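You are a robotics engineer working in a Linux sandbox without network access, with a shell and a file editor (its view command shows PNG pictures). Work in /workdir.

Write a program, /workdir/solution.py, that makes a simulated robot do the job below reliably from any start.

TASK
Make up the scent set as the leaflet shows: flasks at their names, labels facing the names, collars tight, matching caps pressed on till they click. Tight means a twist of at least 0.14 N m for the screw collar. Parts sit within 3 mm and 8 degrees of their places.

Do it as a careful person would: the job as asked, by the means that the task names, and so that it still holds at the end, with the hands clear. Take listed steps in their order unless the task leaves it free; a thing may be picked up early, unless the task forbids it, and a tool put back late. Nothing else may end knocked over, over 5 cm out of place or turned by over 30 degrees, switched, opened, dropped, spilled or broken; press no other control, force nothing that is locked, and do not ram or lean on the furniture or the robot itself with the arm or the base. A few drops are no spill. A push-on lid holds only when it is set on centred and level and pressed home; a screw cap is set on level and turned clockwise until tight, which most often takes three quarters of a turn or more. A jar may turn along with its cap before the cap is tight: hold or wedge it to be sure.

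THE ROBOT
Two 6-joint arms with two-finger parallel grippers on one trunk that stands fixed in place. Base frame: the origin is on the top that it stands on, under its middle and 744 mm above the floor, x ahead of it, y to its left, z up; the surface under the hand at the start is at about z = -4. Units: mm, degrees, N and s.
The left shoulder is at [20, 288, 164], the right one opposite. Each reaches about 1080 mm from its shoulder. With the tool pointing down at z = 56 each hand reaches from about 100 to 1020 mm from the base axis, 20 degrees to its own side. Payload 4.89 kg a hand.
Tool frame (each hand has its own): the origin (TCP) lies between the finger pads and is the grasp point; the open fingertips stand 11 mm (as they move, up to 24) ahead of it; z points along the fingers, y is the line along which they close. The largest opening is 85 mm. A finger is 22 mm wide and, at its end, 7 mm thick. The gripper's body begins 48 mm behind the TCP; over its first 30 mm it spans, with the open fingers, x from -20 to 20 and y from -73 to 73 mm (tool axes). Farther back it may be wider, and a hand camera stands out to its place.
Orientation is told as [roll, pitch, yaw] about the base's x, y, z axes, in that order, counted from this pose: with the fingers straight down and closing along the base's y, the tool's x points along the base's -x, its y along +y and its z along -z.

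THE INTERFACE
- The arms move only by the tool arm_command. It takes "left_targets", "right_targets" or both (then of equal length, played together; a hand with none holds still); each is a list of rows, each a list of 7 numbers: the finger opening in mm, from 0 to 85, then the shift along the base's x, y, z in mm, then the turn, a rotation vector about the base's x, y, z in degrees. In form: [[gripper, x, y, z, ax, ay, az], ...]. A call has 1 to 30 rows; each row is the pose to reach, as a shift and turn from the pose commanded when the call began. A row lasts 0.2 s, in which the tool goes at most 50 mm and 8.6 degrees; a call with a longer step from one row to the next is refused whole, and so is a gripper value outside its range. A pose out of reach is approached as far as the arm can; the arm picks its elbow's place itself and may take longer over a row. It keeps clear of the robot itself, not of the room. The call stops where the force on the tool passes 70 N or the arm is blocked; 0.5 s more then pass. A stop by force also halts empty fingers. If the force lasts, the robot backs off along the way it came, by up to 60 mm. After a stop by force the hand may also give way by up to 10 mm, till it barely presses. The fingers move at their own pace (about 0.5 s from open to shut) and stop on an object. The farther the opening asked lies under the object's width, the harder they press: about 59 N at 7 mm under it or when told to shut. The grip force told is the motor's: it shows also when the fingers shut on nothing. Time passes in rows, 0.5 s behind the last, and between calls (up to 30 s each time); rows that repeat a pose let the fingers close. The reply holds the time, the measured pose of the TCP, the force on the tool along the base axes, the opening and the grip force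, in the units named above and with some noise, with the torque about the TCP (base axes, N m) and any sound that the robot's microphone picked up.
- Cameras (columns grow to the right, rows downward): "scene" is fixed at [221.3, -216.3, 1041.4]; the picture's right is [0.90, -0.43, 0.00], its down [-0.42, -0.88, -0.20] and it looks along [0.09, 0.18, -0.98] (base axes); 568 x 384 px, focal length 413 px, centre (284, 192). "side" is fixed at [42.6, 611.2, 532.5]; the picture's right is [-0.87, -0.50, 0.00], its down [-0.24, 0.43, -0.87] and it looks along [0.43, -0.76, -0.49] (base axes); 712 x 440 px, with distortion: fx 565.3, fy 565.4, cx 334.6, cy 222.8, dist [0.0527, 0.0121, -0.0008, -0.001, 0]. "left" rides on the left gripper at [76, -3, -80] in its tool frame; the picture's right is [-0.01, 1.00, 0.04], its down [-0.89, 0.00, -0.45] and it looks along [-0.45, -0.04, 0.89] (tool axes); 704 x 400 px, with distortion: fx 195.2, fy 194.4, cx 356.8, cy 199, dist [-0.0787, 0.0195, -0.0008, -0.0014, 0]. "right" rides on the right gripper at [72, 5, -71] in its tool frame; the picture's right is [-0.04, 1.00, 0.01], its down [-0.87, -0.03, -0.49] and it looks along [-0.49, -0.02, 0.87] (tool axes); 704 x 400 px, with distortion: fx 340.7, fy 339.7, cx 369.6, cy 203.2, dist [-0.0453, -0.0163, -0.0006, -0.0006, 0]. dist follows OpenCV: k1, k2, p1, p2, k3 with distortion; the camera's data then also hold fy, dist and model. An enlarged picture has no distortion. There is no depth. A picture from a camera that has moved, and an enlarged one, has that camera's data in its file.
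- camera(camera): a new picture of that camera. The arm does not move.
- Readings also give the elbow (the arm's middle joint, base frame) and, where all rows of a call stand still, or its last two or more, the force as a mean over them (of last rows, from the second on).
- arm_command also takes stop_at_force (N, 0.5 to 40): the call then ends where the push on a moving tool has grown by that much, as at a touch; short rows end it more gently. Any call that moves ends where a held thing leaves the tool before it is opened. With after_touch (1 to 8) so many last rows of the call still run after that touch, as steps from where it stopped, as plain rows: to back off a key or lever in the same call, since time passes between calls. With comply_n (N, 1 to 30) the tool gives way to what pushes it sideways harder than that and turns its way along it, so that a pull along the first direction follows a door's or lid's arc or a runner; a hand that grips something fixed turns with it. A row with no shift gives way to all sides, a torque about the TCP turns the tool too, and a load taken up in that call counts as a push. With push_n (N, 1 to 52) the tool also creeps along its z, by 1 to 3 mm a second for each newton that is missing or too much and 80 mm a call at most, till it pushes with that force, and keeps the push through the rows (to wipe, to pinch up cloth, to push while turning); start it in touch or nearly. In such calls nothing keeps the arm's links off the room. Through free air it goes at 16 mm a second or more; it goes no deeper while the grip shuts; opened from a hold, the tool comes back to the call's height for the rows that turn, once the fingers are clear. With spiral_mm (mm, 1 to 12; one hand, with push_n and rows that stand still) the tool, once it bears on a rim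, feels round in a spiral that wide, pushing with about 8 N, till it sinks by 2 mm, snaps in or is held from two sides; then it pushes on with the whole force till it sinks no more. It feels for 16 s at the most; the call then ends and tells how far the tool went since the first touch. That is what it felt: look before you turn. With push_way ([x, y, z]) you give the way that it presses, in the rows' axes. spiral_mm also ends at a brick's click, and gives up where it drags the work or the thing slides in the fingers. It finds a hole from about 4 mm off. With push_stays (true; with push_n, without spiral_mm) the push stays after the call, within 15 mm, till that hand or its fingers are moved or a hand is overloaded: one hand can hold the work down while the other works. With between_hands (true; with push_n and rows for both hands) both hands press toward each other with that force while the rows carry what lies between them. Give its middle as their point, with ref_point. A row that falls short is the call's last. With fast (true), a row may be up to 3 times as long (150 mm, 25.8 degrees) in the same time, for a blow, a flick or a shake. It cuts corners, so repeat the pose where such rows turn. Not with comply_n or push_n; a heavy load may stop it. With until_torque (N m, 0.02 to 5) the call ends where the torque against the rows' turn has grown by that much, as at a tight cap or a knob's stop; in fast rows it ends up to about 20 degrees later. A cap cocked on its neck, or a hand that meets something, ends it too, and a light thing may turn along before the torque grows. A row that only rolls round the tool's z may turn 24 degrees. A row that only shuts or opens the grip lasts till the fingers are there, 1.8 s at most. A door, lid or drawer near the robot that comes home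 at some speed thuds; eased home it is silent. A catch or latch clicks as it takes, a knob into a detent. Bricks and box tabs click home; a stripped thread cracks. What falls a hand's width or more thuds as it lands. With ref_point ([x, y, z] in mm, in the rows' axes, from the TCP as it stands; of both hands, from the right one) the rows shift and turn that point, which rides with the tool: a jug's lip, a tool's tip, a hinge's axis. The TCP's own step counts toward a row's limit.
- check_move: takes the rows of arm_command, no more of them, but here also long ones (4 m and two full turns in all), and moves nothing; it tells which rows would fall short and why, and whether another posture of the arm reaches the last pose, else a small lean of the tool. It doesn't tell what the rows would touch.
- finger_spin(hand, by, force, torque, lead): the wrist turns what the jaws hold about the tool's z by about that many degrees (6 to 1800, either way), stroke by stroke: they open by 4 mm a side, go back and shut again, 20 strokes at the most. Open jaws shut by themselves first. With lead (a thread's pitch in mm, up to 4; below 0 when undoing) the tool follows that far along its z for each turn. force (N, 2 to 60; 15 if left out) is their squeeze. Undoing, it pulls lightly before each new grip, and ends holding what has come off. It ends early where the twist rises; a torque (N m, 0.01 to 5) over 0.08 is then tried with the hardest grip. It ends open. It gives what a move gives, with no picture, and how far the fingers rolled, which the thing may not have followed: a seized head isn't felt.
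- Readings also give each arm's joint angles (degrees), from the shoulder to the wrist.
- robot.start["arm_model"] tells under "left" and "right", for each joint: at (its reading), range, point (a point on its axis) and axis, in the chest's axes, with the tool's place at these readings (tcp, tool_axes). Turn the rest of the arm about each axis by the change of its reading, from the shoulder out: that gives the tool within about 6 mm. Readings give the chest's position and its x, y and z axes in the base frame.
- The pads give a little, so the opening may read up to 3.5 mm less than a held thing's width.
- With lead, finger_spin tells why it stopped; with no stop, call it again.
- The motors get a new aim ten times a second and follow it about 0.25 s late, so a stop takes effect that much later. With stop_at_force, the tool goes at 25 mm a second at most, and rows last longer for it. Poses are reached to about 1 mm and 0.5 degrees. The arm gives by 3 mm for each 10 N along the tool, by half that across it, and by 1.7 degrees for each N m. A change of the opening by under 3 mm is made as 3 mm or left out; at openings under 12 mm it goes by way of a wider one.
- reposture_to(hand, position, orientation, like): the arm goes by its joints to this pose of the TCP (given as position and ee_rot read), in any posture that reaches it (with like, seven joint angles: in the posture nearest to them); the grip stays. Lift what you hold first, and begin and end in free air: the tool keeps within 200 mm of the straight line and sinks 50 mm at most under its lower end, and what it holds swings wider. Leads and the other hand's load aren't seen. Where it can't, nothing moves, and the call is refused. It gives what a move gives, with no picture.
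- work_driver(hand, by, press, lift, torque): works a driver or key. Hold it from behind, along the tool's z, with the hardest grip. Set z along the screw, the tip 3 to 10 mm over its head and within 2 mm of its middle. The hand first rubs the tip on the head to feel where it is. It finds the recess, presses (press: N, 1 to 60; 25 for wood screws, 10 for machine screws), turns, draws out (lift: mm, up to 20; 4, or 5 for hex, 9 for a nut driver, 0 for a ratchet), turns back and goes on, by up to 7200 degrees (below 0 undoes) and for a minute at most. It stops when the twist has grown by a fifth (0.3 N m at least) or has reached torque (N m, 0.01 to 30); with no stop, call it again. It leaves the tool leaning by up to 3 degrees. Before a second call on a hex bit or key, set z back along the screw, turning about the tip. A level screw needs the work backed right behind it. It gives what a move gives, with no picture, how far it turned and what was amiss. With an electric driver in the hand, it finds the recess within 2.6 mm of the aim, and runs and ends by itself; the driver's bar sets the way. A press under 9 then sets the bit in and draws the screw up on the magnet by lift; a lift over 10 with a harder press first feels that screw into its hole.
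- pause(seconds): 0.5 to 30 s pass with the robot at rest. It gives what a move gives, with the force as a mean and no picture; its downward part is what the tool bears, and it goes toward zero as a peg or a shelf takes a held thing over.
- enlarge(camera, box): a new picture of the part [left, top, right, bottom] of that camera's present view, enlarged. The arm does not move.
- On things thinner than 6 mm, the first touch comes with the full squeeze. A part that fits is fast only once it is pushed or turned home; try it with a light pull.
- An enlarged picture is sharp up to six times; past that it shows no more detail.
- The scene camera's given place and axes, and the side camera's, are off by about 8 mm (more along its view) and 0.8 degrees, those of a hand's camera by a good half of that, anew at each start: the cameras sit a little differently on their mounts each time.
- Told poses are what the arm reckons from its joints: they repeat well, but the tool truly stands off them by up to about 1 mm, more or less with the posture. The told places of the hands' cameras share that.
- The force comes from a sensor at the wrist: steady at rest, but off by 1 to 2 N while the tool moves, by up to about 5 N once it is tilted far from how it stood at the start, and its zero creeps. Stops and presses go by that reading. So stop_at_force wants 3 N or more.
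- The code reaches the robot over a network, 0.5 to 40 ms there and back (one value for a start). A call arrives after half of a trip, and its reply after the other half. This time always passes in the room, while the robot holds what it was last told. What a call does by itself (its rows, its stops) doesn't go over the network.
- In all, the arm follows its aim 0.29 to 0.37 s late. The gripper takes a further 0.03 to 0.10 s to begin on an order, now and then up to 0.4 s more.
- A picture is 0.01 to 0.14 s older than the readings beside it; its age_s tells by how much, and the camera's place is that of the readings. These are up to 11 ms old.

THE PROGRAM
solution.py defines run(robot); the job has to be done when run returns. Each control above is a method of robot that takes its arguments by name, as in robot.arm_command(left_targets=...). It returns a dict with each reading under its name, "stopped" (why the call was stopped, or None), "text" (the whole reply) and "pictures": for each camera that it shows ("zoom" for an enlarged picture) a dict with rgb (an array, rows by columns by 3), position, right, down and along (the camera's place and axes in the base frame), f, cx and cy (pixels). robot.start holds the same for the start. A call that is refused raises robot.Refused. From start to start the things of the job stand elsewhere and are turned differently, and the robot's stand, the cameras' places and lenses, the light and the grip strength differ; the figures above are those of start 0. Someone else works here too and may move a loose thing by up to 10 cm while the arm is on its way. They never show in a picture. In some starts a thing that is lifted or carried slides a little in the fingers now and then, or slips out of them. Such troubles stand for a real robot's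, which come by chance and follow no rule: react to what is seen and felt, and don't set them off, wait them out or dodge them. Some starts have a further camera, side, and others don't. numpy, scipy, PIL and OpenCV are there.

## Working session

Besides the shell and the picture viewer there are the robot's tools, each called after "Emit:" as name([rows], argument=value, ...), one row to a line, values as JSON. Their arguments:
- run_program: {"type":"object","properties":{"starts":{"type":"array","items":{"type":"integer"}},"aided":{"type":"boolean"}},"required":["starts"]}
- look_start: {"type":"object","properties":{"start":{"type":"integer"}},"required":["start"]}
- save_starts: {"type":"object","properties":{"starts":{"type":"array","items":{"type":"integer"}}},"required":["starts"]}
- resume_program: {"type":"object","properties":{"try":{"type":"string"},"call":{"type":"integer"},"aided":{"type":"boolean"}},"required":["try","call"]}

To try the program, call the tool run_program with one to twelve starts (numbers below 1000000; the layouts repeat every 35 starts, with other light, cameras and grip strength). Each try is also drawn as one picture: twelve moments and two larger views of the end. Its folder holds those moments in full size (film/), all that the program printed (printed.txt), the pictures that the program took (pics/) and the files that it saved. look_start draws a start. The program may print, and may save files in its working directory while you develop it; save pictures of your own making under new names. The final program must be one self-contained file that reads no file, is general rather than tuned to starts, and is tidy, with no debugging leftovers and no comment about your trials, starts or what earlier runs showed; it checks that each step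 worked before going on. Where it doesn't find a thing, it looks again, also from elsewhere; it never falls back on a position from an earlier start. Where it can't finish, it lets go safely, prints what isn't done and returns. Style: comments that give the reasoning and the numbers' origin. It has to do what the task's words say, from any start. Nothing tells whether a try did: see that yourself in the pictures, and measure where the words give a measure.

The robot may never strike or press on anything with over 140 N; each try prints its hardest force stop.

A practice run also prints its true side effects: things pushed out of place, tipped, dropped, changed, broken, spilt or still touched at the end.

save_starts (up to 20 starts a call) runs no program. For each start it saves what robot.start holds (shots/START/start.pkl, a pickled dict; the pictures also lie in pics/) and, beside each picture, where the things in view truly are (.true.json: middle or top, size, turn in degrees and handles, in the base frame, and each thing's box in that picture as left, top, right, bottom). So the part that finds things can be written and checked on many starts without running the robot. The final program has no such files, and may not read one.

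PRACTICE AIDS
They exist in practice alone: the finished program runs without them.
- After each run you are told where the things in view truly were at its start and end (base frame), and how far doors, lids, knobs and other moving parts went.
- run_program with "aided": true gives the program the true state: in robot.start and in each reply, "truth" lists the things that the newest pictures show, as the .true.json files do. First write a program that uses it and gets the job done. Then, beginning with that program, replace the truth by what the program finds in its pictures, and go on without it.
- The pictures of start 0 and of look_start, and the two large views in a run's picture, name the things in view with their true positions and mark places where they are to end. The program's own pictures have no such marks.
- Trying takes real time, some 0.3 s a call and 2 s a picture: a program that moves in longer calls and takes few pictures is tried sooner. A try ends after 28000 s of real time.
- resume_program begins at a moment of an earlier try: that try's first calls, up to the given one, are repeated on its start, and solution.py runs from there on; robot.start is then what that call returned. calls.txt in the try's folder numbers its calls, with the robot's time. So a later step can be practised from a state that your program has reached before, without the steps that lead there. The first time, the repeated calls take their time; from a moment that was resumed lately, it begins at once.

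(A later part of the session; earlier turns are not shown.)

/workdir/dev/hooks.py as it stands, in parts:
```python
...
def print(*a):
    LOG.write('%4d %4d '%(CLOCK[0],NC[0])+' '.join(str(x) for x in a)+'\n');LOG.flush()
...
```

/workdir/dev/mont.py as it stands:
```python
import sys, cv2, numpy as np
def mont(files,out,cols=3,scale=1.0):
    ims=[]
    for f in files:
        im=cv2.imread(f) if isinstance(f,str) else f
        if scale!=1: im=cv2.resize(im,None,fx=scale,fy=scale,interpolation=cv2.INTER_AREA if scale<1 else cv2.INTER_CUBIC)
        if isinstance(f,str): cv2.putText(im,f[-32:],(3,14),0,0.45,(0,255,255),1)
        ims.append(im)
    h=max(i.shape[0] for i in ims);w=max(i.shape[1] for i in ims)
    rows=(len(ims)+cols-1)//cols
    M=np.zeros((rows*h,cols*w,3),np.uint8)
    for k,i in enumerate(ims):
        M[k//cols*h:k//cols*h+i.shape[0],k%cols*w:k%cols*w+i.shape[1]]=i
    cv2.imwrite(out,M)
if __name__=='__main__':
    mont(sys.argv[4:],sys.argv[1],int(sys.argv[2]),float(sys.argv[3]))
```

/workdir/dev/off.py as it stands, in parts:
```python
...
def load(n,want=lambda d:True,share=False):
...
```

```bash
cd /workdir && cat src/h_job.py; cat dev/hooks.py; cat dev/mk.sh dev/sum.sh dev/seg.sh dev/ed.py
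```

```text
# ---------------------------------------------------------------- the job

TIGHT = 0.2    # N m: the 0.14 asked for, and a margin for the sensor's noise
PITCH = 2.0    # of the collar's thread: it sinks 5 mm in two and a half turns
LOOK_GAP = 32  # from this high, the hand's camera sees past a held part to its place


class Job(Bench):
    """Picks the parts up and fits them."""

    held = None    # the held part's frame in the tool's frame
    origin = None  # where the part that is being fitted was last at rest

    def holding_at(self, frame, held):
        """The tool's pose that has the held part at this frame."""
        return rigid(frame) @ inverse(rigid(held))

    def carry_route(self, kind, start, held, tool):
        """Stations that carry a part with its lowest point as high as cruising fingertips."""
        hangs = max(length(apply(held, kind.shape.points)).max() - 24, 0)
        return self.arm.route(tool, self.cruising + hangs, start)

    def way_in(self, kind, pocket, grasp, held):
        """The tool's pose over the pocket, or None. Only a flask has to face one way."""
        over = self.place_of(pocket, kind.entry + LOOK_GAP)
        tools = [self.holding_at(over @ pose(axes=turn(UP * yaw)), held)
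                 for yaw in ([0] if kind is FLASK else range(0, 360, 15))]
        for tool in sorted(tools, key=lambda tool: abs(self.arm.wrist_angle(tool))):
            home = shifted(tool, -UP * (kind.entry + LOOK_GAP - kind.touch))
            clear = abs(tool[:3, 2] @ self.tray[:3, 1]) < 0.3  # not leaning over the neighbours
            if clear and self.arm.can_reach(*self.arm.route(grasp, self.cruising),
                                            *self.carry_route(kind, grasp, held, tool), home):
                return tool
        return None

    def way_aside(self, kind, frame, grasp, room):
        """The tool's pose that sets the part down on a free piece of the mat or table, upright
        if this grasp allows it, and else lying so that the next grasp will."""
        arm, held = self.arm, inverse(grasp) @ frame
        upright = slant_of(grasp, frame) < STEEPEST
        flat = unit(np.cross(grasp[:3, 1], UP))
        axis = UP if upright else flat * np.sign(grasp[:3, 0] @ frame[:3, 2] * grasp[:3, 0] @ flat)
        rests = pose(axes=turn(swing(frame[:3, 2], axis)) @ frame[:3, :3])
        rests = shifted(rests, -apply(rests, UP * kind.heart) * [1, 1, 0]
                        - UP * lowest(kind.shape, rests))
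        spots = apply(self.floor, box_corners(range(0, 160, 10), range(-260, 261, 10), [0]))
        gaps = np.where(length(spots - arm.foot) > 290, room.clearance(spots), -99)
        frames = []
        while len(frames) < 100 and gaps.max() > 28:
            spot = spots[gaps.argmax()]
            gaps[length(spots - spot) < 45] = -99
            frames += [pose(spot, turn(UP * yaw)) @ rests for yaw in range(0, 360, 20)]
        options = []
        for resting in frames:
            tool = self.holding_at(resting, held)
            nexts = [other for other in grasps(kind, resting)
                     if slant_of(other, resting) < (5 if upright else 40)]
            costs = room.costs(arm, [tool, *nexts])
            options.append((costs[0] + costs[1:].min() + abs(arm.wrist_angle(tool)) / 200,
                            tool, nexts[costs[1:].argmin()]))
        for cost, tool, then in sorted(options, key=lambda option: option[0])[:40]:
            if (cost < 12 and arm.can_reach(*arm.route(then, self.cruising))
                    and arm.can_reach(*arm.route(grasp, self.cruising),
                                      *self.carry_route(kind, grasp, held, tool))):
                return tool
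        return None

    def plan(self, kind, pocket, frame, facing, room, tried):
        """A grasp, where it takes the part, and whether that is to the pocket.

        A part that lies, or stands so near the arm's foot that only a leaning hand gets at
        it, is first set down elsewhere. A pump can't stand, and goes in from a leaning hand.
        """
        tools, options = grasps(kind, frame), []
        for tool, cost in zip(tools, room.costs(self.arm, tools)):
            slant = slant_of(tool, frame)
            direct = facing and slant < (STEEPEST if kind is PUMP else 6)
            cost += 0 if direct else 8 if slant < STEEPEST else 16
            cost += slant / 20 + abs(self.arm.wrist_angle(tool)) / 200
            cost += 10 * sum(length(tool[:3, 3] - other[:3, 3]) < 10
                             and abs(tool[:3, 1] @ other[:3, 1]) > 0.85 for other in tried)
            options.append((cost, tool, direct))
        for cost, tool, direct in sorted(options, key=lambda option: option[0]):
            if cost < 100 and self.arm.can_reach(*self.arm.route(tool, self.cruising)):
                target = (self.way_in(kind, pocket, tool, inverse(tool) @ frame) if direct
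                          else self.way_aside(kind, frame, tool, room))
                if target is not None:
                    return tool, target, direct
        raise BeyondArm(f"the {kind.name} is out of the {self.arm.side} arm's reach")

    def picture_of(self, *things):
        points = np.vstack([apply(frame, shape.points) for shape, frame in things])
        return self.arm.picture(np.vstack([points + 8, points - 8]))

    def holds(self, kind):
        return -4 < self.arm.width - kind.width * self.scale < 2.5  # the pads give a little

    def check_hold(self, kind):
        if not self.holds(kind):
            raise Failed(f"the fingers, {self.arm.width:.0f} mm apart, don't hold the {kind.name}")

    def pick(self, kind, frame, grasp):
        arm, shape = self.arm, showing(kind, frame)
        fingertips = apply(grasp, np.vstack(finger_pieces(kind.width)))[:, 2].min()
        top = max(apply(frame, shape.points)[:, 2].max(), self.floor[2, 3] + 35)
        arm.opening = kind.width * self.scale + 2 * SPARE
        arm.move(*arm.route(shifted(grasp, UP * (top + 45 - fingertips)), self.cruising))
        # Someone may have moved it since it was seen.
        view = self.picture_of((shape, frame)).behind(self.contents())
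        if length((locate(view, kind.name, shape, frame) - frame)[:3, 3]) > 2.5:
            raise Failed(f"the {kind.name} has shifted")
        if arm.feel(grasp, pace=4) > 2:
            raise Failed(f"the hand met something on its way down to the {kind.name}")
        arm.grip(0)
        self.check_hold(kind)
        # Its height is still known, so this one view places it in the hand. Its size is fitted
        # too, which spares later views a bias along the line of sight.
        view = self.picture_of((shape, frame)).behind(self.contents())
        support, seen = fit([view], shape, frame, [2, 2, 0, 0, 0, 0, 1])
        self.held = inverse(arm.tool) @ (seen if support > 0.5 else frame)

    def release(self):
        """Open just enough, and go straight up from the part."""
        self.held = None
        self.arm.grip(self.arm.width + 11)
        self.arm.rise(max(self.cruising + 15 - self.arm.position[2], 0))

    def set_down(self, kind, tool):
        self.arm.move(*self.carry_route(kind, self.arm.aim, self.held, shifted(tool, UP * 70)))
        self.check_hold(kind)
        if self.arm.feel(shifted(tool, UP * 10), pace=5) < 2:
            self.arm.feel(shifted(tool, -UP * 14), pace=1.5)  # the table is 11 mm under the mat
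        self.origin = self.arm.tool @ self.held
        self.release()

    def see_in_hand(self, view, kind):
        """Between flat pads a part can turn about the closing line, and slide. One view hardly
        tells which way it has slid, so that is taken to be mainly downward."""
        tool = self.arm.tool
        pads = pose(apply(tool, [0, 0, 15]), turn(UP * heading_of(tool[:3, 1])))
        support, frame = fit_nearby([view], kind.shape, tool @ self.held,
                                    [0.3, 0.15, 4, 4, 0.3, 0, 0], each_way(0, 4, 6, 12), about=pads)
        if support < 0.5:
            raise Failed(f"the {kind.name} can't be made out in the hand")
        self.held = inverse(tool) @ frame

    def see_pocket(self, view, pocket):
        """Place the tray anew, for it is loose. Gives the view, minding what hides the pocket's
        parts, and the frame of its floor."""
        self.tray = locate(view.behind(self.contents()), "tray", TRAY, self.tray)
        return view.behind(self.contents(pocket) + [(TRAY, self.tray)]), self.place_of(pocket, 0)

    def see_work(self, view, kind, pocket):
        """Frames on the pocket's floor: under where the part enters, and under where it ends."""
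        view, place = self.see_pocket(view, pocket)
        if kind is FLASK:
            return place, place
        if kind is not COLLAR:
            return [locate(view, "flask", stack_under(kind), place)] * 2
        # The pump has 1.6 mm of play in the neck, and the collar only 0.5 mm round the pump.
        pump = locate(view, "pump", PUMP_HEAD, place @ pose(UP * PUMP.seat))
        neck = locate(view.behind([(PUMP_HEAD, pump)]), "flask", FLASK.shape, place)
        return pump @ pose(-UP * PUMP.seat), neck

    def line_up(self, kind, pocket):
        """Look at the held part and its place together, till the one is upright over the other.
        Gives the tool's poses with the part at its entry, and at rest."""
        arm = self.arm
        for _ in range(4):
            self.check_hold(kind)
            view = self.picture_of((kind.shape, arm.tool @ self.held),
                                   (ROUND_POCKET, self.place_of(pocket, 0)))
            self.see_in_hand(view, kind)
            part = arm.tool @ self.held
            entry, rest = self.see_work(view.behind([(kind.shape, part)]), kind, pocket)
            axes = entry[:3, :3] if kind is FLASK else turn(swing(part[:3, 2], UP)) @ part[:3, :3]
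            entry, rest = (self.holding_at(pose(apply(frame, UP * height), axes), self.held)
                           for frame, height in ((entry, kind.entry), (rest, kind.touch)))
            over = shifted(entry, UP * LOOK_GAP)
            if length(over[:3, 3] - arm.position) < 6 and angle_between(part[:3, 2], UP) < 4:
                return entry, rest
            arm.move(over)
        raise Failed(f"the {kind.name} does not come to hang over its place")

    def is_down(self, kind, pocket):
        """Whether the held part has come to rest in its place. One that has slid in the
        fingers gets there early, so look at it if the hand is still too high."""
        def gap():
            return (self.arm.tool @ self.held)[2, 3] - self.place_of(pocket, kind.touch)[2, 3]

        self.check_hold(kind)
        if gap() > 2:
            view = self.picture_of((kind.shape, self.arm.tool @ self.held))
            sockets = self.contents() + [(TRAY, self.tray)] if kind in (FLASK, PUMP) else []
            self.see_in_hand(view.behind(sockets), kind)
        return gap() < 2

    def insert(self, kind, pocket, over):
        arm = self.arm
        arm.move(*self.carry_route(kind, arm.aim, self.held, over))
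        for attempt in range(5):
            entry, rest = self.line_up(kind, pocket)
            arm.move(shifted(entry, UP * 8))
            # The collar's narrow top has to be round the pump before it goes over to the neck.
            half_way = shifted(entry, -UP * min(21, kind.entry - kind.touch - 6))
            if arm.feel(half_way, pace=2) < 1.5:
                arm.feel(shifted(rest, -UP * 3), pace=1.5)
            if self.is_down(kind, pocket):
                return
            if attempt and kind is not PUMP:  # feeling round would only turn a pump in the fingers
                arm.play([arm.aim] * 3, push_n=8, spiral_mm=2.5)
                arm.aim = arm.tool
                if self.is_down(kind, pocket):
                    return
            arm.rise(entry[2, 3] + LOOK_GAP - arm.position[2])
        raise Failed(f"the {kind.name} does not go in")

    def bring(self, kind, pocket, tried):
        """Fetch a part and lower it into its place. It is still held at the end."""
        tint = {PUMP: "pale", COLLAR: "gold"}.get(kind, self.scents[pocket])
        for _ in range(4):
            hint = None if self.origin is None else apply(self.origin, UP * kind.heart)
            self.origin, facing, room = self.find(kind, tint, hint)
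            grasp, target, direct = self.plan(kind, pocket, self.origin, facing, room, tried)
            tried.append(grasp)
            self.pick(kind, self.origin, grasp)
            if direct:
                return self.insert(kind, pocket, target)
            self.set_down(kind, target)
        raise Failed(f"the {kind.name} does not stay standing")

    def tighten(self, pocket):
        """Take the collar anew, on the neck's axis, and turn it till the twist is reached.
        The square pocket keeps the flask from turning along."""
        arm = self.arm
        collar = self.inspect(COLLAR, pocket)
        # Fingertips 6 mm up the collar stay off the flask's shoulder, which would pass for tight.
        tool = pose(collar[:3, 3] + UP * (6 + tip_ahead(COLLAR.width)), TOOL_DOWN)
        tool = pose(tool[:3, 3], arm.middle_axes(tool))
        arm.opening = COLLAR.width + 2 * SPARE
        arm.move(*arm.route(shifted(tool, UP * 40), self.cruising))
        if arm.feel(tool, pace=4) > 2:
            raise Failed("the hand met something on its way down to the collar")
        for _ in range(3):  # a call ends after about three turns, whether it is tight or not
            reply = arm.read(arm.robot.finger_spin(hand=arm.side, by=1400, force=20, torque=TIGHT,
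                                                   lead=PITCH))
            if reply["stopped"]:
                break
        arm.aim = arm.tool
        arm.rise(50)
        if "rose to the torque" not in str(reply["stopped"]):
            raise Failed(f"the collar has not come tight: {reply['stopped'] or 'it turns freely'}")

    def press(self, pocket):
        """Press the cap home: in the grip, which keeps it level, else with shut fingertips."""
        arm = self.arm
        if self.held is None:
            top = apply(self.inspect(CAP, pocket), UP * CAP.top)
            tool = pose(top + UP * tip_ahead(0), TOOL_DOWN)
            tool = pose(tool[:3, 3], arm.middle_axes(tool))
            arm.opening = 0
            arm.move(*arm.route(shifted(tool, UP * 12), self.cruising + 20))
            if arm.feel(shifted(tool, -UP * 5), pace=1.5) < 1:
                raise Failed("the cap is not felt")
        for force in (20, 35, 52):
            if "snap" not in arm.heard:
                arm.play([arm.aim] * 8, push_n=force)
        self.release()
        if "snap" not in arm.heard:
            raise Failed("the cap has not clicked")

    def see_fitted(self, kind, pocket):
        """The frame of a part on its place, with its height measured against what is under it."""
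        middle = pose(UP * (kind.touch + kind.seat) / 2)
        place = self.place_of(pocket, 0)
        view = self.picture_of((ROUND_POCKET, place), (kind.shape, place @ middle))
        view, base = self.see_pocket(view, pocket)
        if kind is not FLASK:
            base = locate(view.behind([(kind.shape, base @ middle)]), "flask", stack_under(kind), base)
        play, height = 1.5 * (kind in (FLASK, PUMP)), 3 * (kind is not FLASK)
        support, frame = fit_nearby([view], showing(kind, base), base @ middle,
                                    [play, play, height, 0, 0, play, 0], each_way(0, 0, height))
        if support < 0.55:
            raise Failed(f"the {kind.name} is not seen in its place")
        if kind is FLASK and not bears_label([view], frame):
            raise Failed("the label is not seen to face the name")
        return frame

    def inspect(self, kind, pocket):
        """Look at a fitted part from the names' side. If it isn't there, it is loose again."""
        headings = heading_of(self.tray[:3, 0]) + np.array([0, 30, -30, 55, -55, 15, -15])
        trouble = Failed(f"the {kind.name} can't be got into view")
        for _ in range(2):
            middle = self.place_of(pocket, 55)[:3, 3]
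            for _ in itertools.islice(self.viewpoints(middle, headings), 2):
                try:
                    return self.see_fitted(kind, pocket)
                except Failed as seen:
                    trouble = seen
            self.search_tray(height_play=0)
        self.fitted.remove((kind, pocket))
        self.origin = self.place_of(pocket, kind.touch)
        raise trouble

    def finish(self, kind, pocket):
        """Let go of a part that rests in its place, make it fast, and see that it is home."""
        if kind is CAP:
            self.press(pocket)
        elif self.held is not None:
            self.release()
        if kind is COLLAR:
            self.tighten(pocket)
        proud = self.inspect(kind, pocket)[2, 3] - self.place_of(pocket, kind.seat)[2, 3]
        if proud > 2.5:
            raise Failed(f"the {kind.name} sits {proud:.1f} mm too high")

    def let_go(self, kind):
        """After a mishap: put back what is still held, and lift the hand clear."""
        with contextlib.suppress(Failed):
            if self.held is not None and self.holds(kind):
                self.set_down(kind, self.holding_at(self.origin, self.held))
        self.release()

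    def fit_part(self, kind, pocket):
        """Flasks and pumps are laid out to the left of the tray, collars and caps to its right."""
        self.origin = None
        self.left.heard = self.right.heard = ""
        for arm in (self.left, self.right)[::1 if kind in (FLASK, PUMP) else -1]:
            self.use(arm)
            tried = []
            for _ in range(5):
                try:
                    if (kind, pocket) not in self.fitted:
                        self.bring(kind, pocket, tried)
                        self.fitted.append((kind, pocket))
                    self.finish(kind, pocket)
                    return True
                except Failed as trouble:
                    print(f"{self.scents[pocket]} {kind.name}: {trouble}")
                    self.let_go(kind)
                    self.overviews = []
                    if isinstance(trouble, BeyondArm):
                        break
        return False


def run(robot):
    job, done = Job(robot), []
    try:
        for arm in (job.left, job.right):
            job.park(arm)
        for arm in (job.right, job.left):
            job.use(arm)
            job.calibrate()
        pockets = range(len(POCKETS))
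        for kind in STEPS:
            job.overviews = []
            # Nothing is built on a step that has failed.
            pockets = [pocket for pocket in pockets if job.fit_part(kind, pocket)]
            done += [(kind, pocket) for pocket in pockets]
        job.park(job.arm)
    except (Failed, robot.Refused) as trouble:
        print(f"Stopped: {trouble}")
    for kind, pocket in itertools.product(STEPS, range(len(POCKETS))):
        if (kind, pocket) not in done:
            print(f"Not done: the {job.scents[pocket]} {kind.name}")


# ======== development hooks
import pickle, time, traceback, sys
LOG=open('log.txt','w');T0=time.time();CLOCK=[0];NC=[0]
def print(*a):
    LOG.write('%4d %4d '%(CLOCK[0],NC[0])+' '.join(str(x) for x in a)+'\n');LOG.flush()
np.set_printoptions(suppress=True,precision=1,linewidth=200,floatmode='fixed')
NV=[0];TRUTH=[None];J=[None]
_vi=View.__init__
def _view_init(self,picture,arm):
    _vi(self,picture,arm);self.n=NV[0];NV[0]+=1
    tag=[f.name for f in traceback.extract_stack() if f.name not in('g','picture','picture_of','_view_init','<listcomp>')][-2:]
    j=J[0]
    pickle.dump(dict(pic={k:v for k,v in picture.items() if k!='rgb'},tag=tag[-1],tags=tag,truth=TRUTH[0],tray=j.tray,held=j.held,fitted=[(k.name,p) for k,p in j.fitted],arm={k:getattr(arm,k) for k in('side','tool','width','camera_error','white','mount','table_saturation')}),open('v%03d.pkl'%self.n,'wb'))
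View.__init__=_view_init
def extra(r):
    return {k:(v[:90] if k=='stopped' else v) for k,v in r.items() if not k.startswith(('stopped in','left_','right_','chest','left joints','right joints','clock')) and k not in('text','pictures','truth') and v is not None}
class Spy:
    def __init__(s,r): s._r=r
    def __getattr__(s,n):
        f=getattr(s._r,n)
        if n in('start','Refused'):return f
        def g(**k):
            NC[0]+=1;r=f(**k);CLOCK[0]=r.get('clock',CLOCK[0])
            if r.get('truth'): TRUTH[0]=r['truth']
            if n in('arm_command','finger_spin'):
                a='left' if 'left_targets' in k or k.get('hand')=='left' else 'right';e=extra(r)
                if 'changed by as' in str(e.get('stopped')):e['stopped']='touch'
                if e or 'push_n' in k: print('   >',{x:y for x,y in k.items() if 'targets' not in x},r[a+'_position'],'F',r[a+'_force'],'w',r[a+'_gripper_width'],e)
            return r
        return g
def spy(owner,name,fmt):
    f=owner[name] if isinstance(owner,dict) else getattr(owner,name)
    def g(*a,**k):
        r=f(*a,**k)
        try:
            m=fmt(r,*a,**k)
            if m is not None: print(' ',*([] if name.startswith('fit') else [name]),*m)
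        except Exception as e: print('spy',name,repr(e))
        return r
    if isinstance(owner,dict): owner[name]=g
    else: setattr(owner,name,g)
def fs(f): return 'None' if f is None else '%s h%.1f t%.1f'%(f[:3,3],heading_of(f[:3,0]),angle_between(f[:3,2],UP))
def ts(t): return '%s y%.0f l%.0f'%(t[:3,3],yaw_and_lean(t)[0],length(yaw_and_lean(t)[1]))
def df(a,b,ax=np.eye(3)):
    r=ax.T@turn_vector(rigid(b)[:3,:3]@rigid(a)[:3,:3].T);s=100*(length(b[:3,0])/length(a[:3,0])-1)
    return 'd%s'%(ax.T@(b[:3,3]-a[:3,3]))+(' r%s'%r if length(r)>.1 else '')+(' s%.1f'%s if abs(s)>.05 else '')
G=globals()
def _fitlog(r,views,shape,frame,spread,*a,**k):
    c=sys._getframe(2).f_code.co_name
    if c in('identify','match_tray','fit_nearby'):return
    if c=='locate':
        c=sys._getframe(2).f_locals['name']
        if r[0]>.85 and length((r[1]-frame)[:3,3])<1.2:return
    return (c,'v%d'%views[0].n,'%.2f'%r[0],df(frame,r[1],J[0].arm.tool[:3,:3] if c in('pick','see_in_hand') else np.eye(3)))
spy(G,'fit',_fitlog);spy(G,'fit_nearby',_fitlog)
spy(G,'match_tray',lambda r,v,*a:(v.n,fs(r[1]),'%.2f'%r[0]) if r[0]<.85 else None)
spy(G,'solve_camera',lambda r,arm,s,t:(arm.side,len(s),fs(r[1]),'s %.4f miss %.2f'%(length(r[1][:3,0]),r[0])))
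spy(G,'identify',lambda r,V,k,t,p,s:(k.name,t,[v.n for v in V],p,'%.2f'%r[0],fs(r[1])))
spy(Job,'plan',lambda r,j,k,p,f,facing,room,tried:(ts(r[0]),'cost %.1f'%room.costs(j.arm,[r[0]])[0],'->',ts(r[1]),r[2]))
spy(Job,'pick',lambda r,j,k,f,g:('w',j.arm.width,'held',j.held[:3,3]))
spy(Job,'fit_part',lambda r,j,k,p:('=====',k.name,p,r,'real %d'%(time.time()-T0)))
spy(Job,'is_down',lambda r,j,k,p:(r,'gap %.1f'%((j.arm.tool@j.held)[2,3]-j.place_of(p,k.touch)[2,3])))
spy(Job,'inspect',lambda r,j,k,p:(apply(inverse(j.place_of(p,k.seat)),r[:3,3]),))
_ji=Job.__init__
def _job_init(self,robot):
    for side in('left','right'):
        if side not in robot.start['pictures']: robot.start['pictures'][side]=robot.camera(camera=side)['pictures'][side]
    _ji(self,robot);J[0]=self
Job.__init__=_job_init
def verdict(robot):
    j=J[0];T=robot.camera(camera='scene').get('truth')
    if not T:return
    T=T['things'] if isinstance(T,dict) else T
    bad=[];C=dict(rose='pink',violet='purple',lime='green',amber='orange');worst=0
    for p,sc in enumerate(j.scents):
        for k,n in zip(STEPS,(sc+' flask','spray pump','screw collar',C[sc]+' flask cap')):
            want=j.place_of(p,k.seat+k.top/2)[:3,3]
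            c=[t for t in T if t['name']==n]
            if not c: bad.append((n,'unseen'));continue
            t=min(c,key=lambda t:length(t['centre']-want));e=t['centre']-want;worst=max(worst,abs(e).max())
            if abs(e).max()>2.5 or t['tilt']>3 or k is FLASK and abs(wrap(t['yaw']+90-heading_of(j.tray[:3,0])))>5: bad.append((n,p,e.round().tolist(),t['tilt']))
    print('VERDICT','OK' if not bad else bad,'worst %.1f'%worst,'tray moved',df(j.trays[j.arm],j.tray))
_run=run
def run(robot):
    try:_run(Spy(robot));verdict(robot)
    except Exception: print(traceback.format_exc())
#!/bin/sh
cd /workdir && cat src/*.py dev/hooks.py $@ > solution.py && python -m py_compile solution.py && (python -m pyflakes solution.py 2>/dev/null; true) && rm -rf __pycache__
#!/bin/sh
# summary of a run's logs
for d in /workdir/runs/$1_*; do echo "== $(basename $d) $(grep -c '===== .* True' $d/log.txt) parts $(grep -o 'real [0-9]*' $d/log.txt | tail -1)"; grep -E "^ *[0-9]+ +[0-9]+ [A-Za-z]|Error|left the|spiral|thud|crack|is_down False" $d/log.txt | grep -v "Not done" | cut -c1-${2:-170} | head -${3:-14}; done
#!/bin/sh
# seg.sh run start from to : log lines between two clock values
awk -v a=$3 -v b=$4 '$1>=a && $1<=b' /workdir/runs/$1_start$2/log.txt | sed "s/{'stop_at_force': 5} //; s/  */ /g" | cut -c1-${5:-170}

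def sub(path,a,b):
    path='/workdir/'+path
    s=open(path).read();assert s.count(a)==1,(path,a,s.count(a));open(path,'w').write(s.replace(a,b))
def between(path,a,b,new):
    path='/workdir/'+path
    s=open(path).read();i=s.index(a);j=s.index(b,i) if b else len(s);open(path,'w').write(s[:i]+new+s[j:])
```

View /workdir/dev/m1.png

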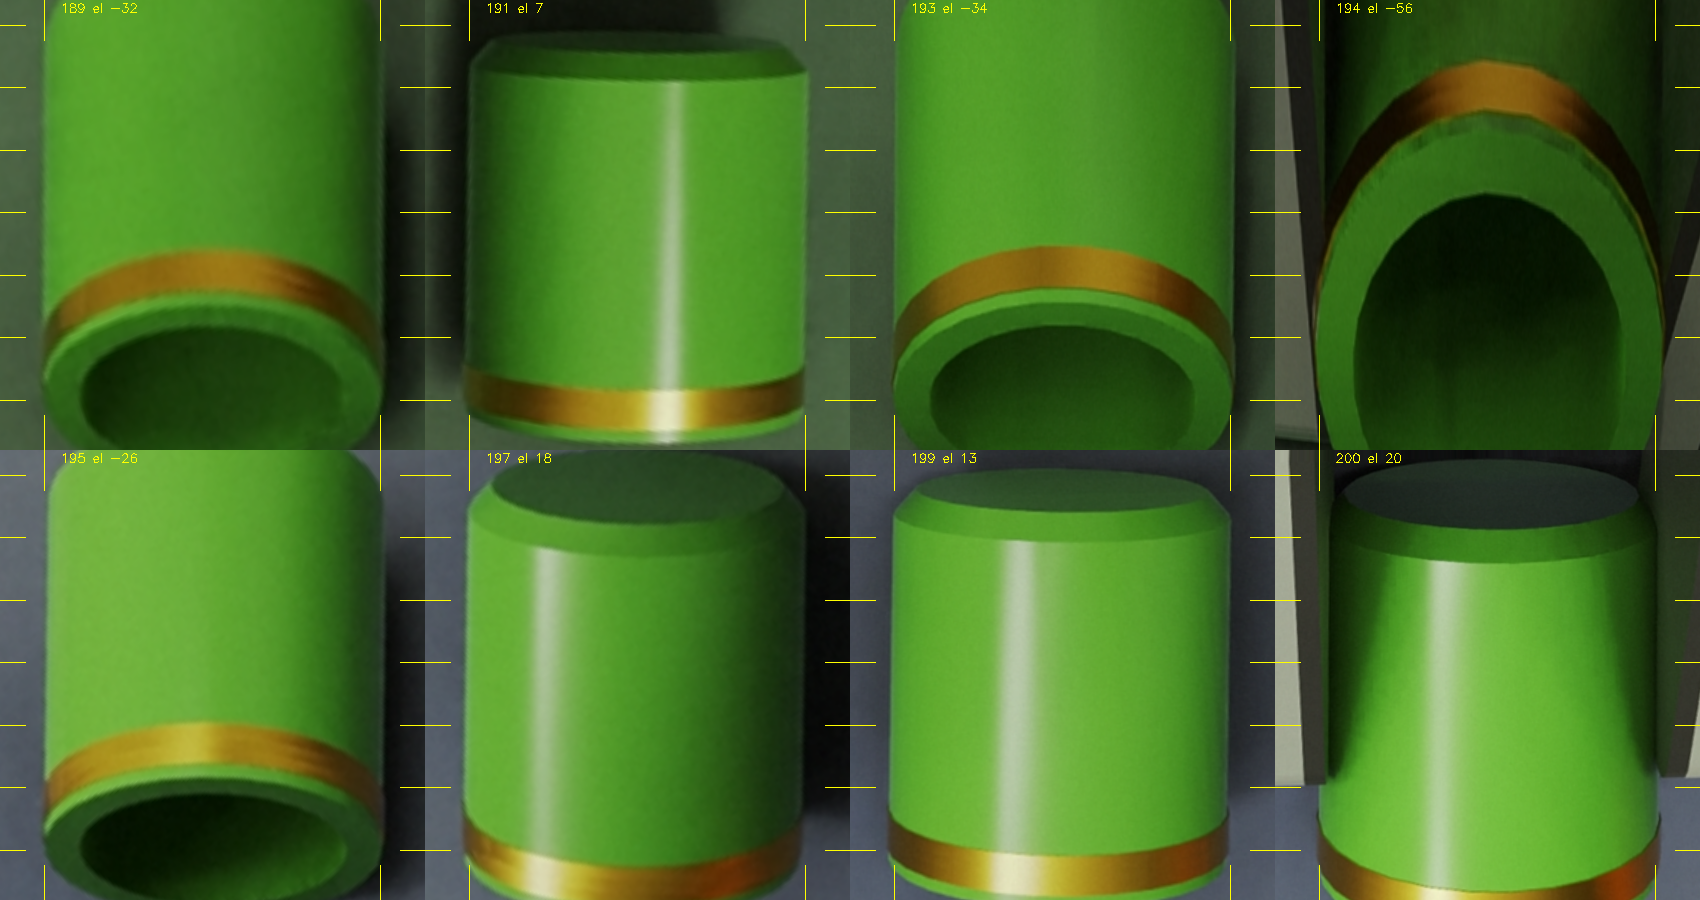

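```bash
cd /workdir && cat dev/off.py; cat dev/c16.py; cat dev/c18.py; cat dev/show.py dev/reid.py
```

```text
"""offline loader: exec the source, rebuild views from a run"""
import glob,pickle,sys,os,types,numpy as np,cv2
sys.path.insert(0,'/workdir/dev')
from mont import mont
from tr import truth
for f in sorted(glob.glob('/workdir/src/*.py')): exec(compile(open(f).read(),f,'exec'),globals())
np.set_printoptions(suppress=True,precision=2,linewidth=200)
def rundir(n): return '/workdir/runs/%03d_start%d'%n if isinstance(n,tuple) else glob.glob('/workdir/runs/%03d_*'%n)[0]
def load(n,want=lambda d:True,share=False):
    D=rundir(n);Z=sorted(glob.glob(D+'/pics/*_zoom.png'),key=lambda f:int(os.path.basename(f).split('_')[0]));out=[];arms={}
    for i,f in enumerate(sorted(glob.glob(D+'/v???.pkl'))):
        d=pickle.load(open(f,'rb'));d['n']=i
        if not want(d):continue
        d['pic']['rgb']=cv2.imread(f[:-3]+'png' if os.path.exists(f[:-3]+'png') else Z[i])[...,::-1]
        a=Arm.__new__(Arm);a.table_saturation=.3;a.__dict__.update(d['arm']);a.white=np.float32(a.white);a.mirror=1 if a.side=='left' else -1;a.foot=np.array([60,420.*a.mirror,0])
        v=View(d['pic'],a);v.tag=d['tag'];v.truth=d['truth'];v.n=i;v.raw=d['pic']['rgb'];v.d=d
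        if share:v.arm=arms.setdefault(a.side,a)
        out.append(v)
    return out
def draw(v,shape=None,frame=None,crop=None,txt='',im=None):
    im=(v.raw[...,::-1] if im is None else im).copy()
    if shape is not None:
        p,_=shape.outline(apply(inverse(frame),v.eye));P=apply(frame,p);u=v.project(P[v.sees(P)]) if len(P) else np.zeros((0,2))
        if crop:
            a=v.project(apply(frame,shape.points));c=(a.min(0)+a.max(0))/2;k=crop/(np.ptp(a,axis=0).max()*1.25)
            im=cv2.warpAffine(im,np.array([[k,0,crop/2-c[0]*k],[0,k,crop/2-c[1]*k]]),(crop,crop),flags=cv2.INTER_CUBIC);u=(u-c)*k+crop/2
        for x in u:cv2.circle(im,tuple((x*16).round().astype(int).tolist()),10,(255,255,0),-1,cv2.LINE_AA,4)
    im=im[::-1,::-1].copy();cv2.putText(im,str(txt),(2,12),0,.42,(0,255,255),1)
    return im
def fs(f): return 'None' if f is None else '%s h%.1f t%.1f'%(f[:3,3].round(1),heading_of(f[:3,0]),angle_between(f[:3,2],UP))
NAMES={'rose flask':(FLASK,'rose'),'violet flask':(FLASK,'violet'),'lime flask':(FLASK,'lime'),'amber flask':(FLASK,'amber'),'spray pump':(PUMP,'pale'),'screw collar':(COLLAR,'gold'),'pink flask cap':(CAP,'rose'),'purple flask cap':(CAP,'violet'),'green flask cap':(CAP,'lime'),'orange flask cap':(CAP,'amber')}
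def set_table(V):
    for side in('left','right'):
        W=[v for v in V if v.arm.side==side and v.tag=='wide']
        t=np.median(np.concatenate([v.hsv[1][tinted(v,'table')>.5] for v in W]))
        for v in V:
            if v.arm.side==side:v.arm.table_saturation=float(t)
KIND={k.name:k for k in STEPS}
def place(d,p,h=0): return d['tray']@pose([0,POCKETS[p],h-POCKET_DEPTH])
def cont(d,but=None): return [(KIND[k].shape,place(d,p,KIND[k].seat)) for k,p in d['fitted'] if (k,p)!=but]
def multi(v,things,crop=380,txt=''):
    im=v.raw[...,::-1].copy()
    a=np.vstack([v.project(apply(f,s.points)) for s,f in things]);c=(a.min(0)+a.max(0))/2;k=crop/(np.ptp(a,axis=0).max()*1.15)
    im=cv2.warpAffine(im,np.array([[k,0,crop/2-c[0]*k],[0,k,crop/2-c[1]*k]]),(crop,crop),flags=cv2.INTER_CUBIC)
    for i,(s,f) in enumerate(things):
        w=v.behind([t for j,t in enumerate(things) if j!=i]+[(TRAY,v.d['tray'])])
        p,_=s.outline(apply(inverse(f),v.eye));P=apply(f,p);u=(v.project(P[w.sees(P)])-c)*k+crop/2
        for x in u:cv2.circle(im,tuple((x*16).round().astype(int).tolist()),12,[(255,255,0),(0,255,0),(0,0,255),(255,0,255)][i%4],-1,cv2.LINE_AA,4)
    im=im[::-1,::-1].copy();cv2.putText(im,'%d %s'%(v.n,txt),(2,12),0,.42,(0,255,255),1);return im
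exec(open('/workdir/dev/off.py').read())
import re
sets=[]
for s in (14,0,27,5,10,2):
  for v in load((14,s),lambda d:d['tag']=='line_up' and len(d['fitted'])//4==1 or d['tag']=='inspect' and d['fitted'][-1][0]=='flask')[::2]:
    d=v.d;p=len(d['fitted'])%4 if v.tag=='line_up' else d['fitted'][-1][1]
    w=v.behind(([(PUMP.shape,v.arm.tool@d['held'])] if v.tag=='line_up' else [])+cont(d,('flask',p))+[(TRAY,d['tray'])])
    sets.append(('tray',[w],fit([w],FLASK.shape,place(d,p),[2,2,0,0,0,2,0])[1],[2,2,0,0,0,2,0]))
  n=0
  for l in open(rundir((14,s))+'/log.txt'):
    m=re.search(r'identify flask (\w+) (\[.*?\]) \[(.*?)\] (\S+) \[(.*?)\] h(\S+) t(\S+)',l)
    if m and float(m[4])>.6 and float(m[7])<3 and len(eval(m[2]))==2 and n<3:
        ns=eval(m[2]);W=load((14,s),lambda d:d['n'] in ns);n+=1
        sets.append(('free',W,pose(np.array(m[5].split(),float),turn(UP*float(m[6]))*length(W[0].d['tray'][:3,0])),[2,2,2,0,0,2,0]))
def mk(w,r,z1,k,z2,rn,top):
    corner = ring(r, 0, 12)[:4] + [w-r, w-r, 0]
    square = np.vstack([corner @ turn(UP * angle).T for angle in (0, 90, 180, 270)])
    body = np.vstack([square, square + UP * z1, square * k + UP * z2, ring(8.4, 57.3)])
    return Shape([body, lathed((rn, 56), (rn, top))], [ring(6.15, top)])
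def ev(x):
    S=mk(*x);r=[(t,fit(W,S,f,sp,(1.5,.8,.5))[0]) for t,W,f,sp in sets]
    return np.mean([a for t,a in r if t=='tray']),np.mean([a for t,a in r if t=='free'])
x=[16.3,1.8,53.6,.96,55.2,8.4,67.9];b=ev(x);print(x,b)
for it in range(2):
  for i,st in enumerate([.2,.5,.6,.015,.5,.2,.4]):
    for sg in(1,-1):
        ok=False
        while True:
            y=list(x);y[i]=round(y[i]+sg*st,3);e=ev(y)
            if sum(e)>sum(b)+.002:x,b,ok=y,e,True
            else:break
        if ok:break
  print(x,b)
exec(open('/workdir/dev/off.py').read())
import re
# side profile of lying caps: rectify the axial plane that faces the camera
ims=[]
def prof(v,f,txt):
    e=apply(inverse(f),v.eye);g=f@pose(axes=turn(UP*heading_of(e)))
    z,y=np.mgrid[32:-4:-.08,-17:17:.08]
    im=np.uint8(np.clip(v.sample(np.float32(v.raw),v.project(apply(g,np.dstack([0*z,y,z])))),0,255))[...,::-1].copy()
    for zz in range(0,31,5): cv2.line(im,(0,int((32-zz)/.08)),(25,int((32-zz)/.08)),(0,255,255));cv2.line(im,(400,int((32-zz)/.08)),(425,int((32-zz)/.08)),(0,255,255))
    for yy in (-13.45,13.45): cv2.line(im,(int((17+yy)/.08),0),(int((17+yy)/.08),40),(0,255,255));cv2.line(im,(int((17+yy)/.08),415),(int((17+yy)/.08),450),(0,255,255))
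    cv2.putText(im,'%s el %.0f'%(txt,90-angle_between(e-[0,0,14],UP)),(60,12),0,.42,(0,255,255),1);return im
for ns,P in (([189,191],[339,-457,16.]),([195,197],[333.6,-282.8,21.6])):
    W=load((14,14),lambda d:d['n'] in ns);d=W[0].d
    sc,f=identify(W,CAP,'lime',np.array(P),d['tray']@pose(-UP*25));print(sc,fs(f))
    ims+=[prof(v,f,v.n) for v in W+load((14,14),lambda d:d['n'] in (ns[1]+2,ns[1]+3))]
mont(ims,'dev/m1.png',4)
"""show.py run start:v,v,v start:v ... [crop]: the held part (or whole view)"""
exec(open('/workdir/dev/off.py').read())
ims=[];run=int(sys.argv[1])
for a in sys.argv[2:]:
    s,ns=a.split(':');ns=eval('['+ns+']')
    for v in load((run,int(s)),lambda d:d['n'] in ns):
        if v.tag in('pick','line_up','is_down'):
            c=v.project(apply(v.arm.tool,[0,0,28]));k=400/(75*v.pixels_per_mm(apply(v.arm.tool,[0,0,20])))
            im=cv2.warpAffine(v.raw[...,::-1],np.array([[-k,0,170+c[0]*k],[0,-k,200+c[1]*k]]),(340,400),flags=cv2.INTER_CUBIC)
            cv2.putText(im,'%s:%d'%(s,v.n),(2,12),0,.42,(0,255,255),1);ims.append(im)
        else: ims.append(cv2.resize(draw(v,txt='%s:%d'%(s,v.n)),None,fx=.7,fy=.7,interpolation=cv2.INTER_AREA))
mont(ims,'dev/m1.png',max(1,1750//max(i.shape[1] for i in ims)))
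"""re-run identify on a run's logged view sets: reid.py run start [min_view max_view]"""
exec(open('/workdir/dev/off.py').read())
import re,time
run,s=int(sys.argv[1]),int(sys.argv[2]);lo,hi=(int(a) for a in sys.argv[3:5]) if len(sys.argv)>3 else (0,9999)
K={k.name:k for k in STEPS};ims=[]
for l in open(rundir((run,s))+'/log.txt'):
    m=re.search(r'identify (\w+) (\w+) (\[.*?\]) \[(.*?)\] (\S+)',l)
    if not m:continue
    ns=eval(m[3]);P=np.array(m[4].split(),float)
    if not lo<=ns[0]<=hi:continue
    W=load((run,s),lambda d:d['n'] in ns);d=W[0].d;t=time.time()
    W=[v.behind([(K[k].shape,d['tray']@pose([0,POCKETS[p],K[k].seat-POCKET_DEPTH])) for k,p in d['fitted']]) for v in W]
    sc,f=identify(W,K[m[1]],m[2],P,d['tray']@pose(-UP*25))
    print(m[1],m[2],ns,m[5],'-> %.2f'%sc,fs(f),'%.1fs'%(time.time()-t))
    ims+=[draw(v,K[m[1]].shape,f if f is not None else pose(P),220,'%d %.2f'%(v.n,sc)) for v in W]
mont(ims,'dev/m1.png',8)
```

```bash
cd /workdir && python - <<'E'
import json,glob
for s in (0,14,5):
    T=json.load(open(glob.glob(f'shots/{s}/pics/*scene.true.json')[0]))
    T=T['things'] if isinstance(T,dict) else T
    seen=set()
    for t in T:
        k=t['name'].split()[-1]
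        if k in seen: continue
        seen.add(k);print(s,{a:b for a,b in t.items() if a not in('box',)})
E
dev/sum.sh 016 150 3; ls runs | tr '\n' ' '; du -sh runs; df -h . | tail -1
```

```text
0 {'name': 'rose flask', 'centre': [338.0, 209.0, 41.0], 'size': [33.0, 33.0, 68.0], 'yaw': -140.0, 'tilt': 0, 'foot_top_z': [7.0, 75.0]}
0 {'name': 'spray pump', 'centre': [454.0, 157.0, 51.0], 'size': [18.0, 18.0, 82.0], 'yaw': -91.0, 'tilt': 0, 'foot_top_z': [11.0, 92.0]}
0 {'name': 'screw collar', 'centre': [263.0, -321.0, 17.0], 'size': [25.0, 24.0, 21.0], 'yaw': -91.0, 'tilt': 0, 'foot_top_z': [7.0, 28.0]}
0 {'name': 'pink flask cap', 'centre': [438.0, -334.0, 21.0], 'size': [27.0, 27.0, 29.0], 'yaw': 105.0, 'tilt': 0, 'foot_top_z': [7.0, 36.0]}
14 {'name': 'rose flask', 'centre': [403.0, 269.0, 43.0], 'size': [33.0, 33.0, 68.0], 'yaw': -151.0, 'tilt': 0, 'foot_top_z': [9.0, 78.0]}
14 {'name': 'spray pump', 'centre': [477.0, 223.0, 54.0], 'size': [18.0, 18.0, 82.0], 'yaw': 141.0, 'tilt': 0, 'foot_top_z': [13.0, 95.0]}
14 {'name': 'screw collar', 'centre': [241.0, -236.0, 20.0], 'size': [25.0, 24.0, 21.0], 'yaw': -97.0, 'tilt': 0, 'foot_top_z': [9.0, 30.0]}
14 {'name': 'pink flask cap', 'centre': [375.0, -329.0, 24.0], 'size': [27.0, 27.0, 29.0], 'yaw': 78.0, 'tilt': 0, 'foot_top_z': [9.0, 39.0]}
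5 {'name': 'rose flask', 'centre': [296.0, 163.0, 27.0], 'size': [32.0, 32.0, 67.0], 'yaw': 114.0, 'tilt': 0, 'foot_top_z': [-6.0, 61.0]}
5 {'name': 'spray pump', 'centre': [441.0, 70.0, 48.0], 'size': [17.0, 17.0, 80.0], 'yaw': 74.0, 'tilt': 0, 'foot_top_z': [8.0, 88.0]}
5 {'name': 'screw collar', 'centre': [244.0, -394.0, 15.0], 'size': [25.0, 24.0, 21.0], 'yaw': -92.0, 'tilt': 0, 'foot_top_z': [4.0, 25.0]}
5 {'name': 'pink flask cap', 'centre': [426.0, -335.0, 19.0], 'size': [26.0, 26.0, 29.0], 'yaw': -111.0, 'tilt': 0, 'foot_top_z': [4.0, 33.0]}
== 016_start0 16 parts real 1890
 347  271   is_down False gap 3.3
 981  603   is_down False gap 6.1
 987  609   is_down False gap 5.9
== 016_start1 16 parts real 2057
 656  569 amber pump: the left arm finds no pump
 779  679 rose collar: the fingers, 0 mm apart, don't hold the collar
1369  892   is_down False gap 5.0
== 016_start10 16 parts real 1588
 543  375   is_down False gap 4.5
 888  501   is_down False gap 6.7
 893  506   is_down False gap 6.3
== 016_start17 16 parts real 1451
 713  509   is_down False gap 5.3
 949  602   is_down False gap 5.4
 956  608   is_down False gap 5.6
== 016_start2 12 parts real 2220
 159  139   is_down False gap 14.0
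 216  205 amber flask: the flask is out of the left arm's reach
 236  240 amber flask: the flask is out of the right arm's reach
== 016_start22 12 parts real 2374
 507  417 rose collar: the fingers, 0 mm apart, don't hold the collar
 582  481   is_down False gap 2.1
 584  483 rose collar: the pump is no longer where it was
== 016_start27 12 parts real 2132
  86   82    > {} [316.4, 460.5, 183.8] F [-0.9, -0.1, 1.0] w 0.0 {'stopped': 'stopped in row 6 (left hand): the held thing left the tool; the command
  86   82 rose flask: the left arm stopped in row 6 (left hand): the held thing left the tool; the commanded pose is now the measured one
 560  476   is_down False gap 3.6
== 016_start28 12 parts real 1101
 205  167 amber flask: the left arm stopped in row 23 (left hand): the arm was blocked (arm near the robot's body); the commanded pose is now the meas
 209  174 amber flask: the left arm stopped in row 11 (left hand): the arm was blocked (arm near the robot's body); the commanded pose is now the meas
 218  207 amber flask: the flask is out of the left arm's reach
== 016_start31 0 parts real 327
  89   92 rose flask: the hand met something on its way down to the flask
  98  126 rose flask: the flask is out of the left arm's reach
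 116  179 rose flask: the flask is out of the right arm's reach
== 016_start5 16 parts real 1487
 788  540   is_down False gap 4.5
1175  719 VERDICT OK worst 1.6 tray moved d[ 0.1 -0.1  0.0]
== 016_start6 10 parts real 3416
 477  393   is_down False gap 46.7
 539  448   is_down False gap 4.9
 546  454   is_down False gap 4.8
== 016_start7 13 parts real 1617
 596  489 amber pump: the left arm finds no pump
 763  630 amber pump: the right arm finds no pump
1306  856 VERDICT [('spray pump', 3, [4.0, 68.0, 1.0], 0), ('screw collar', 3, [4.0, 68.0, -0.0], 0), ('orange flask cap', 3, [120.0, -140.0, -85.0], 
003_start0 004_start0 005_start0 006_start0 007_start0 008_start0 009_start10 009_start14 009_start17 009_start2 009_start22 009_start28 009_start31 009_start6 011_start27 012_start27 013_start0 013_start2 013_start27 014_start0 014_start10 014_start14 014_start2 014_start27 014_start5 015_start2 016_start0 016_start1 016_start10 016_start17 016_start2 016_start22 016_start27 016_start28 016_start31 016_start5 016_start6 016_start7 2.1G	runs
/dev/vda        252G  3.7G   78G   5% /
```

```bash
cd /workdir && dev/seg.sh 016 22 540 760 200
```

```text
 547 460 identify collar gold [138, 140, 142] [ 276.8 -301.7 35.6] 0.51 [ 274.7 -303.8 28.2] h4.8 t174.3
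 562 468 identify collar gold [144, 146] [ 278.2 -195.8 8.2] 0.89 [ 278.9 -195.2 1.6] h4.8 t0.6
 562 470 plan [ 279.0 -195.2 28.2] y50 l0 cost 0.0 -> [283.3 84.1 159.2] y50 l0 True
 573 475 pick v149 0.97 d[ 0.7 -0.5 0.0] s1.0
 573 475 pick w 24.5 held [ 0.9 -0.3 26.3]
 576 477 see_in_hand v150 0.98 d[-0.1 -0.2 -0.4] r[-0.0 -0.4 0.0]
 576 477 flask v150 0.78 d[ 0.9 -0.1 0.0] r[0.0 0.0 0.6]
 582 480 > [285.0, 84.7, 101.2] F [0.9, -0.1, 1.7] w 23.8 {'stopped': 'touch'}
 582 481 see_in_hand v151 0.85 d[0.2 0.4 0.8] r[ 0.0 0.9 -0.0]
 582 481 is_down False gap 2.1
 584 483 see_in_hand v152 0.80 d[ 0.2 -0.2 -0.1] r[-0.0 0.8 -0.0]
 584 483 pump v152 0.41 d[0.4 0.5 0.0]
 584 483 rose collar: the pump is no longer where it was
 588 485 > [279.1, -194.6, 78.7] F [0.9, -0.4, -0.8] w 23.8 {'stopped': 'touch'}
 597 497 identify collar gold [153, 155] [ 279.0 -195.4 61.9] 0.48 [ 310.1 -208.6 29.9] h-52.8 t96.1
 606 500 match_tray 157 [291.6 -13.5 25.8] h4.7 t0.0 0.80
 623 526 identify collar gold [164, 166] [ 276.7 -301.1 35.6] 0.54 [ 274.6 -304.0 28.2] h5.0 t170.5
 635 530 identify collar gold [164, 166, 168] [ 276.7 -301.1 35.6] 0.52 [ 274.8 -303.9 28.4] h4.8 t173.4
 654 544 identify collar gold [170, 172] [ 227.9 -280.1 8.2] 0.72 [ 227.0 -282.3 -6.9] h4.7 t0.3
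 654 565 plan [ 230.1 -282.1 21.6] y5 l15 cost 0.0 -> [ 393.4 -260.8 29.9] y-15 l15 False
 665 567 collar v174 0.98 d[-1.7 0.5 0.0]
 671 570 pick v175 0.99 d[ 2.2 -0.4 0.6] s0.2
 671 570 pick w 24.5 held [-2.0 -0.3 29.0]
 679 573 > [393.6, -260.5, 32.1] F [0.4, 0.3, 0.8] w 24.5 {'stopped': 'touch'}
 687 583 identify collar gold [176, 178] [ 388.2 -259.3 13.3] 0.87 [ 388.9 -259.0 1.8] h4.7 t0.6
 687 585 plan [ 389.0 -259.0 28.3] y5 l0 cost 0.0 -> [283.7 83.2 159.2] y50 l0 True
 700 590 pick v181 0.96 d[ 0.1 -0.4 0.0] s1.1
 700 590 pick w 24.5 held [-0.2 -0.3 26.1]
 703 592 see_in_hand v182 0.93 d[-0.0 -0.2 0.2]
 703 592 pump v182 0.18 d[-6.3 -3.1 0.0]
 703 592 rose collar: the pump is no longer where it was
 712 595 > [389.1, -259.1, 27.9] F [0.8, 0.1, 0.9] w 24.5 {'stopped': 'touch'}
 721 607 identify collar gold [183, 185] [ 389.3 -259.6 11.5] 0.85 [ 388.7 -258.6 1.7] h4.7 t0.9
 721 609 plan [ 388.9 -258.7 28.2] y80 l0 cost 6.1 -> [283.8 83.1 159.2] y50 l0 True
 732 614 pick v188 0.97 d[ 0.2 -0.8 -0.0] s1.0
 732 614 pick w 24.5 held [ 0.6 -0.5 26.4]
 735 616 see_in_hand v189 0.97 d[-0.0 -0.0 -0.1]
 735 616 pump v189 0.24 d[-6.5 -3.6 0.0]
 735 616 rose collar: the pump is no longer where it was
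 743 619 > [388.6, -258.0, 28.1] F [0.6, 0.7, 1.2] w 24.5 {'stopped': 'touch'}
 755 631 identify collar gold [190, 192] [ 389.0 -258.6 11.6] 0.87 [ 388.6 -258.2 1.5] h4.6 t0.9
 755 633 plan [ 388.7 -258.2 28.0] y140 l0 cost 6.7 -> [283.9 83.5 159.2] y50 l0 True
```

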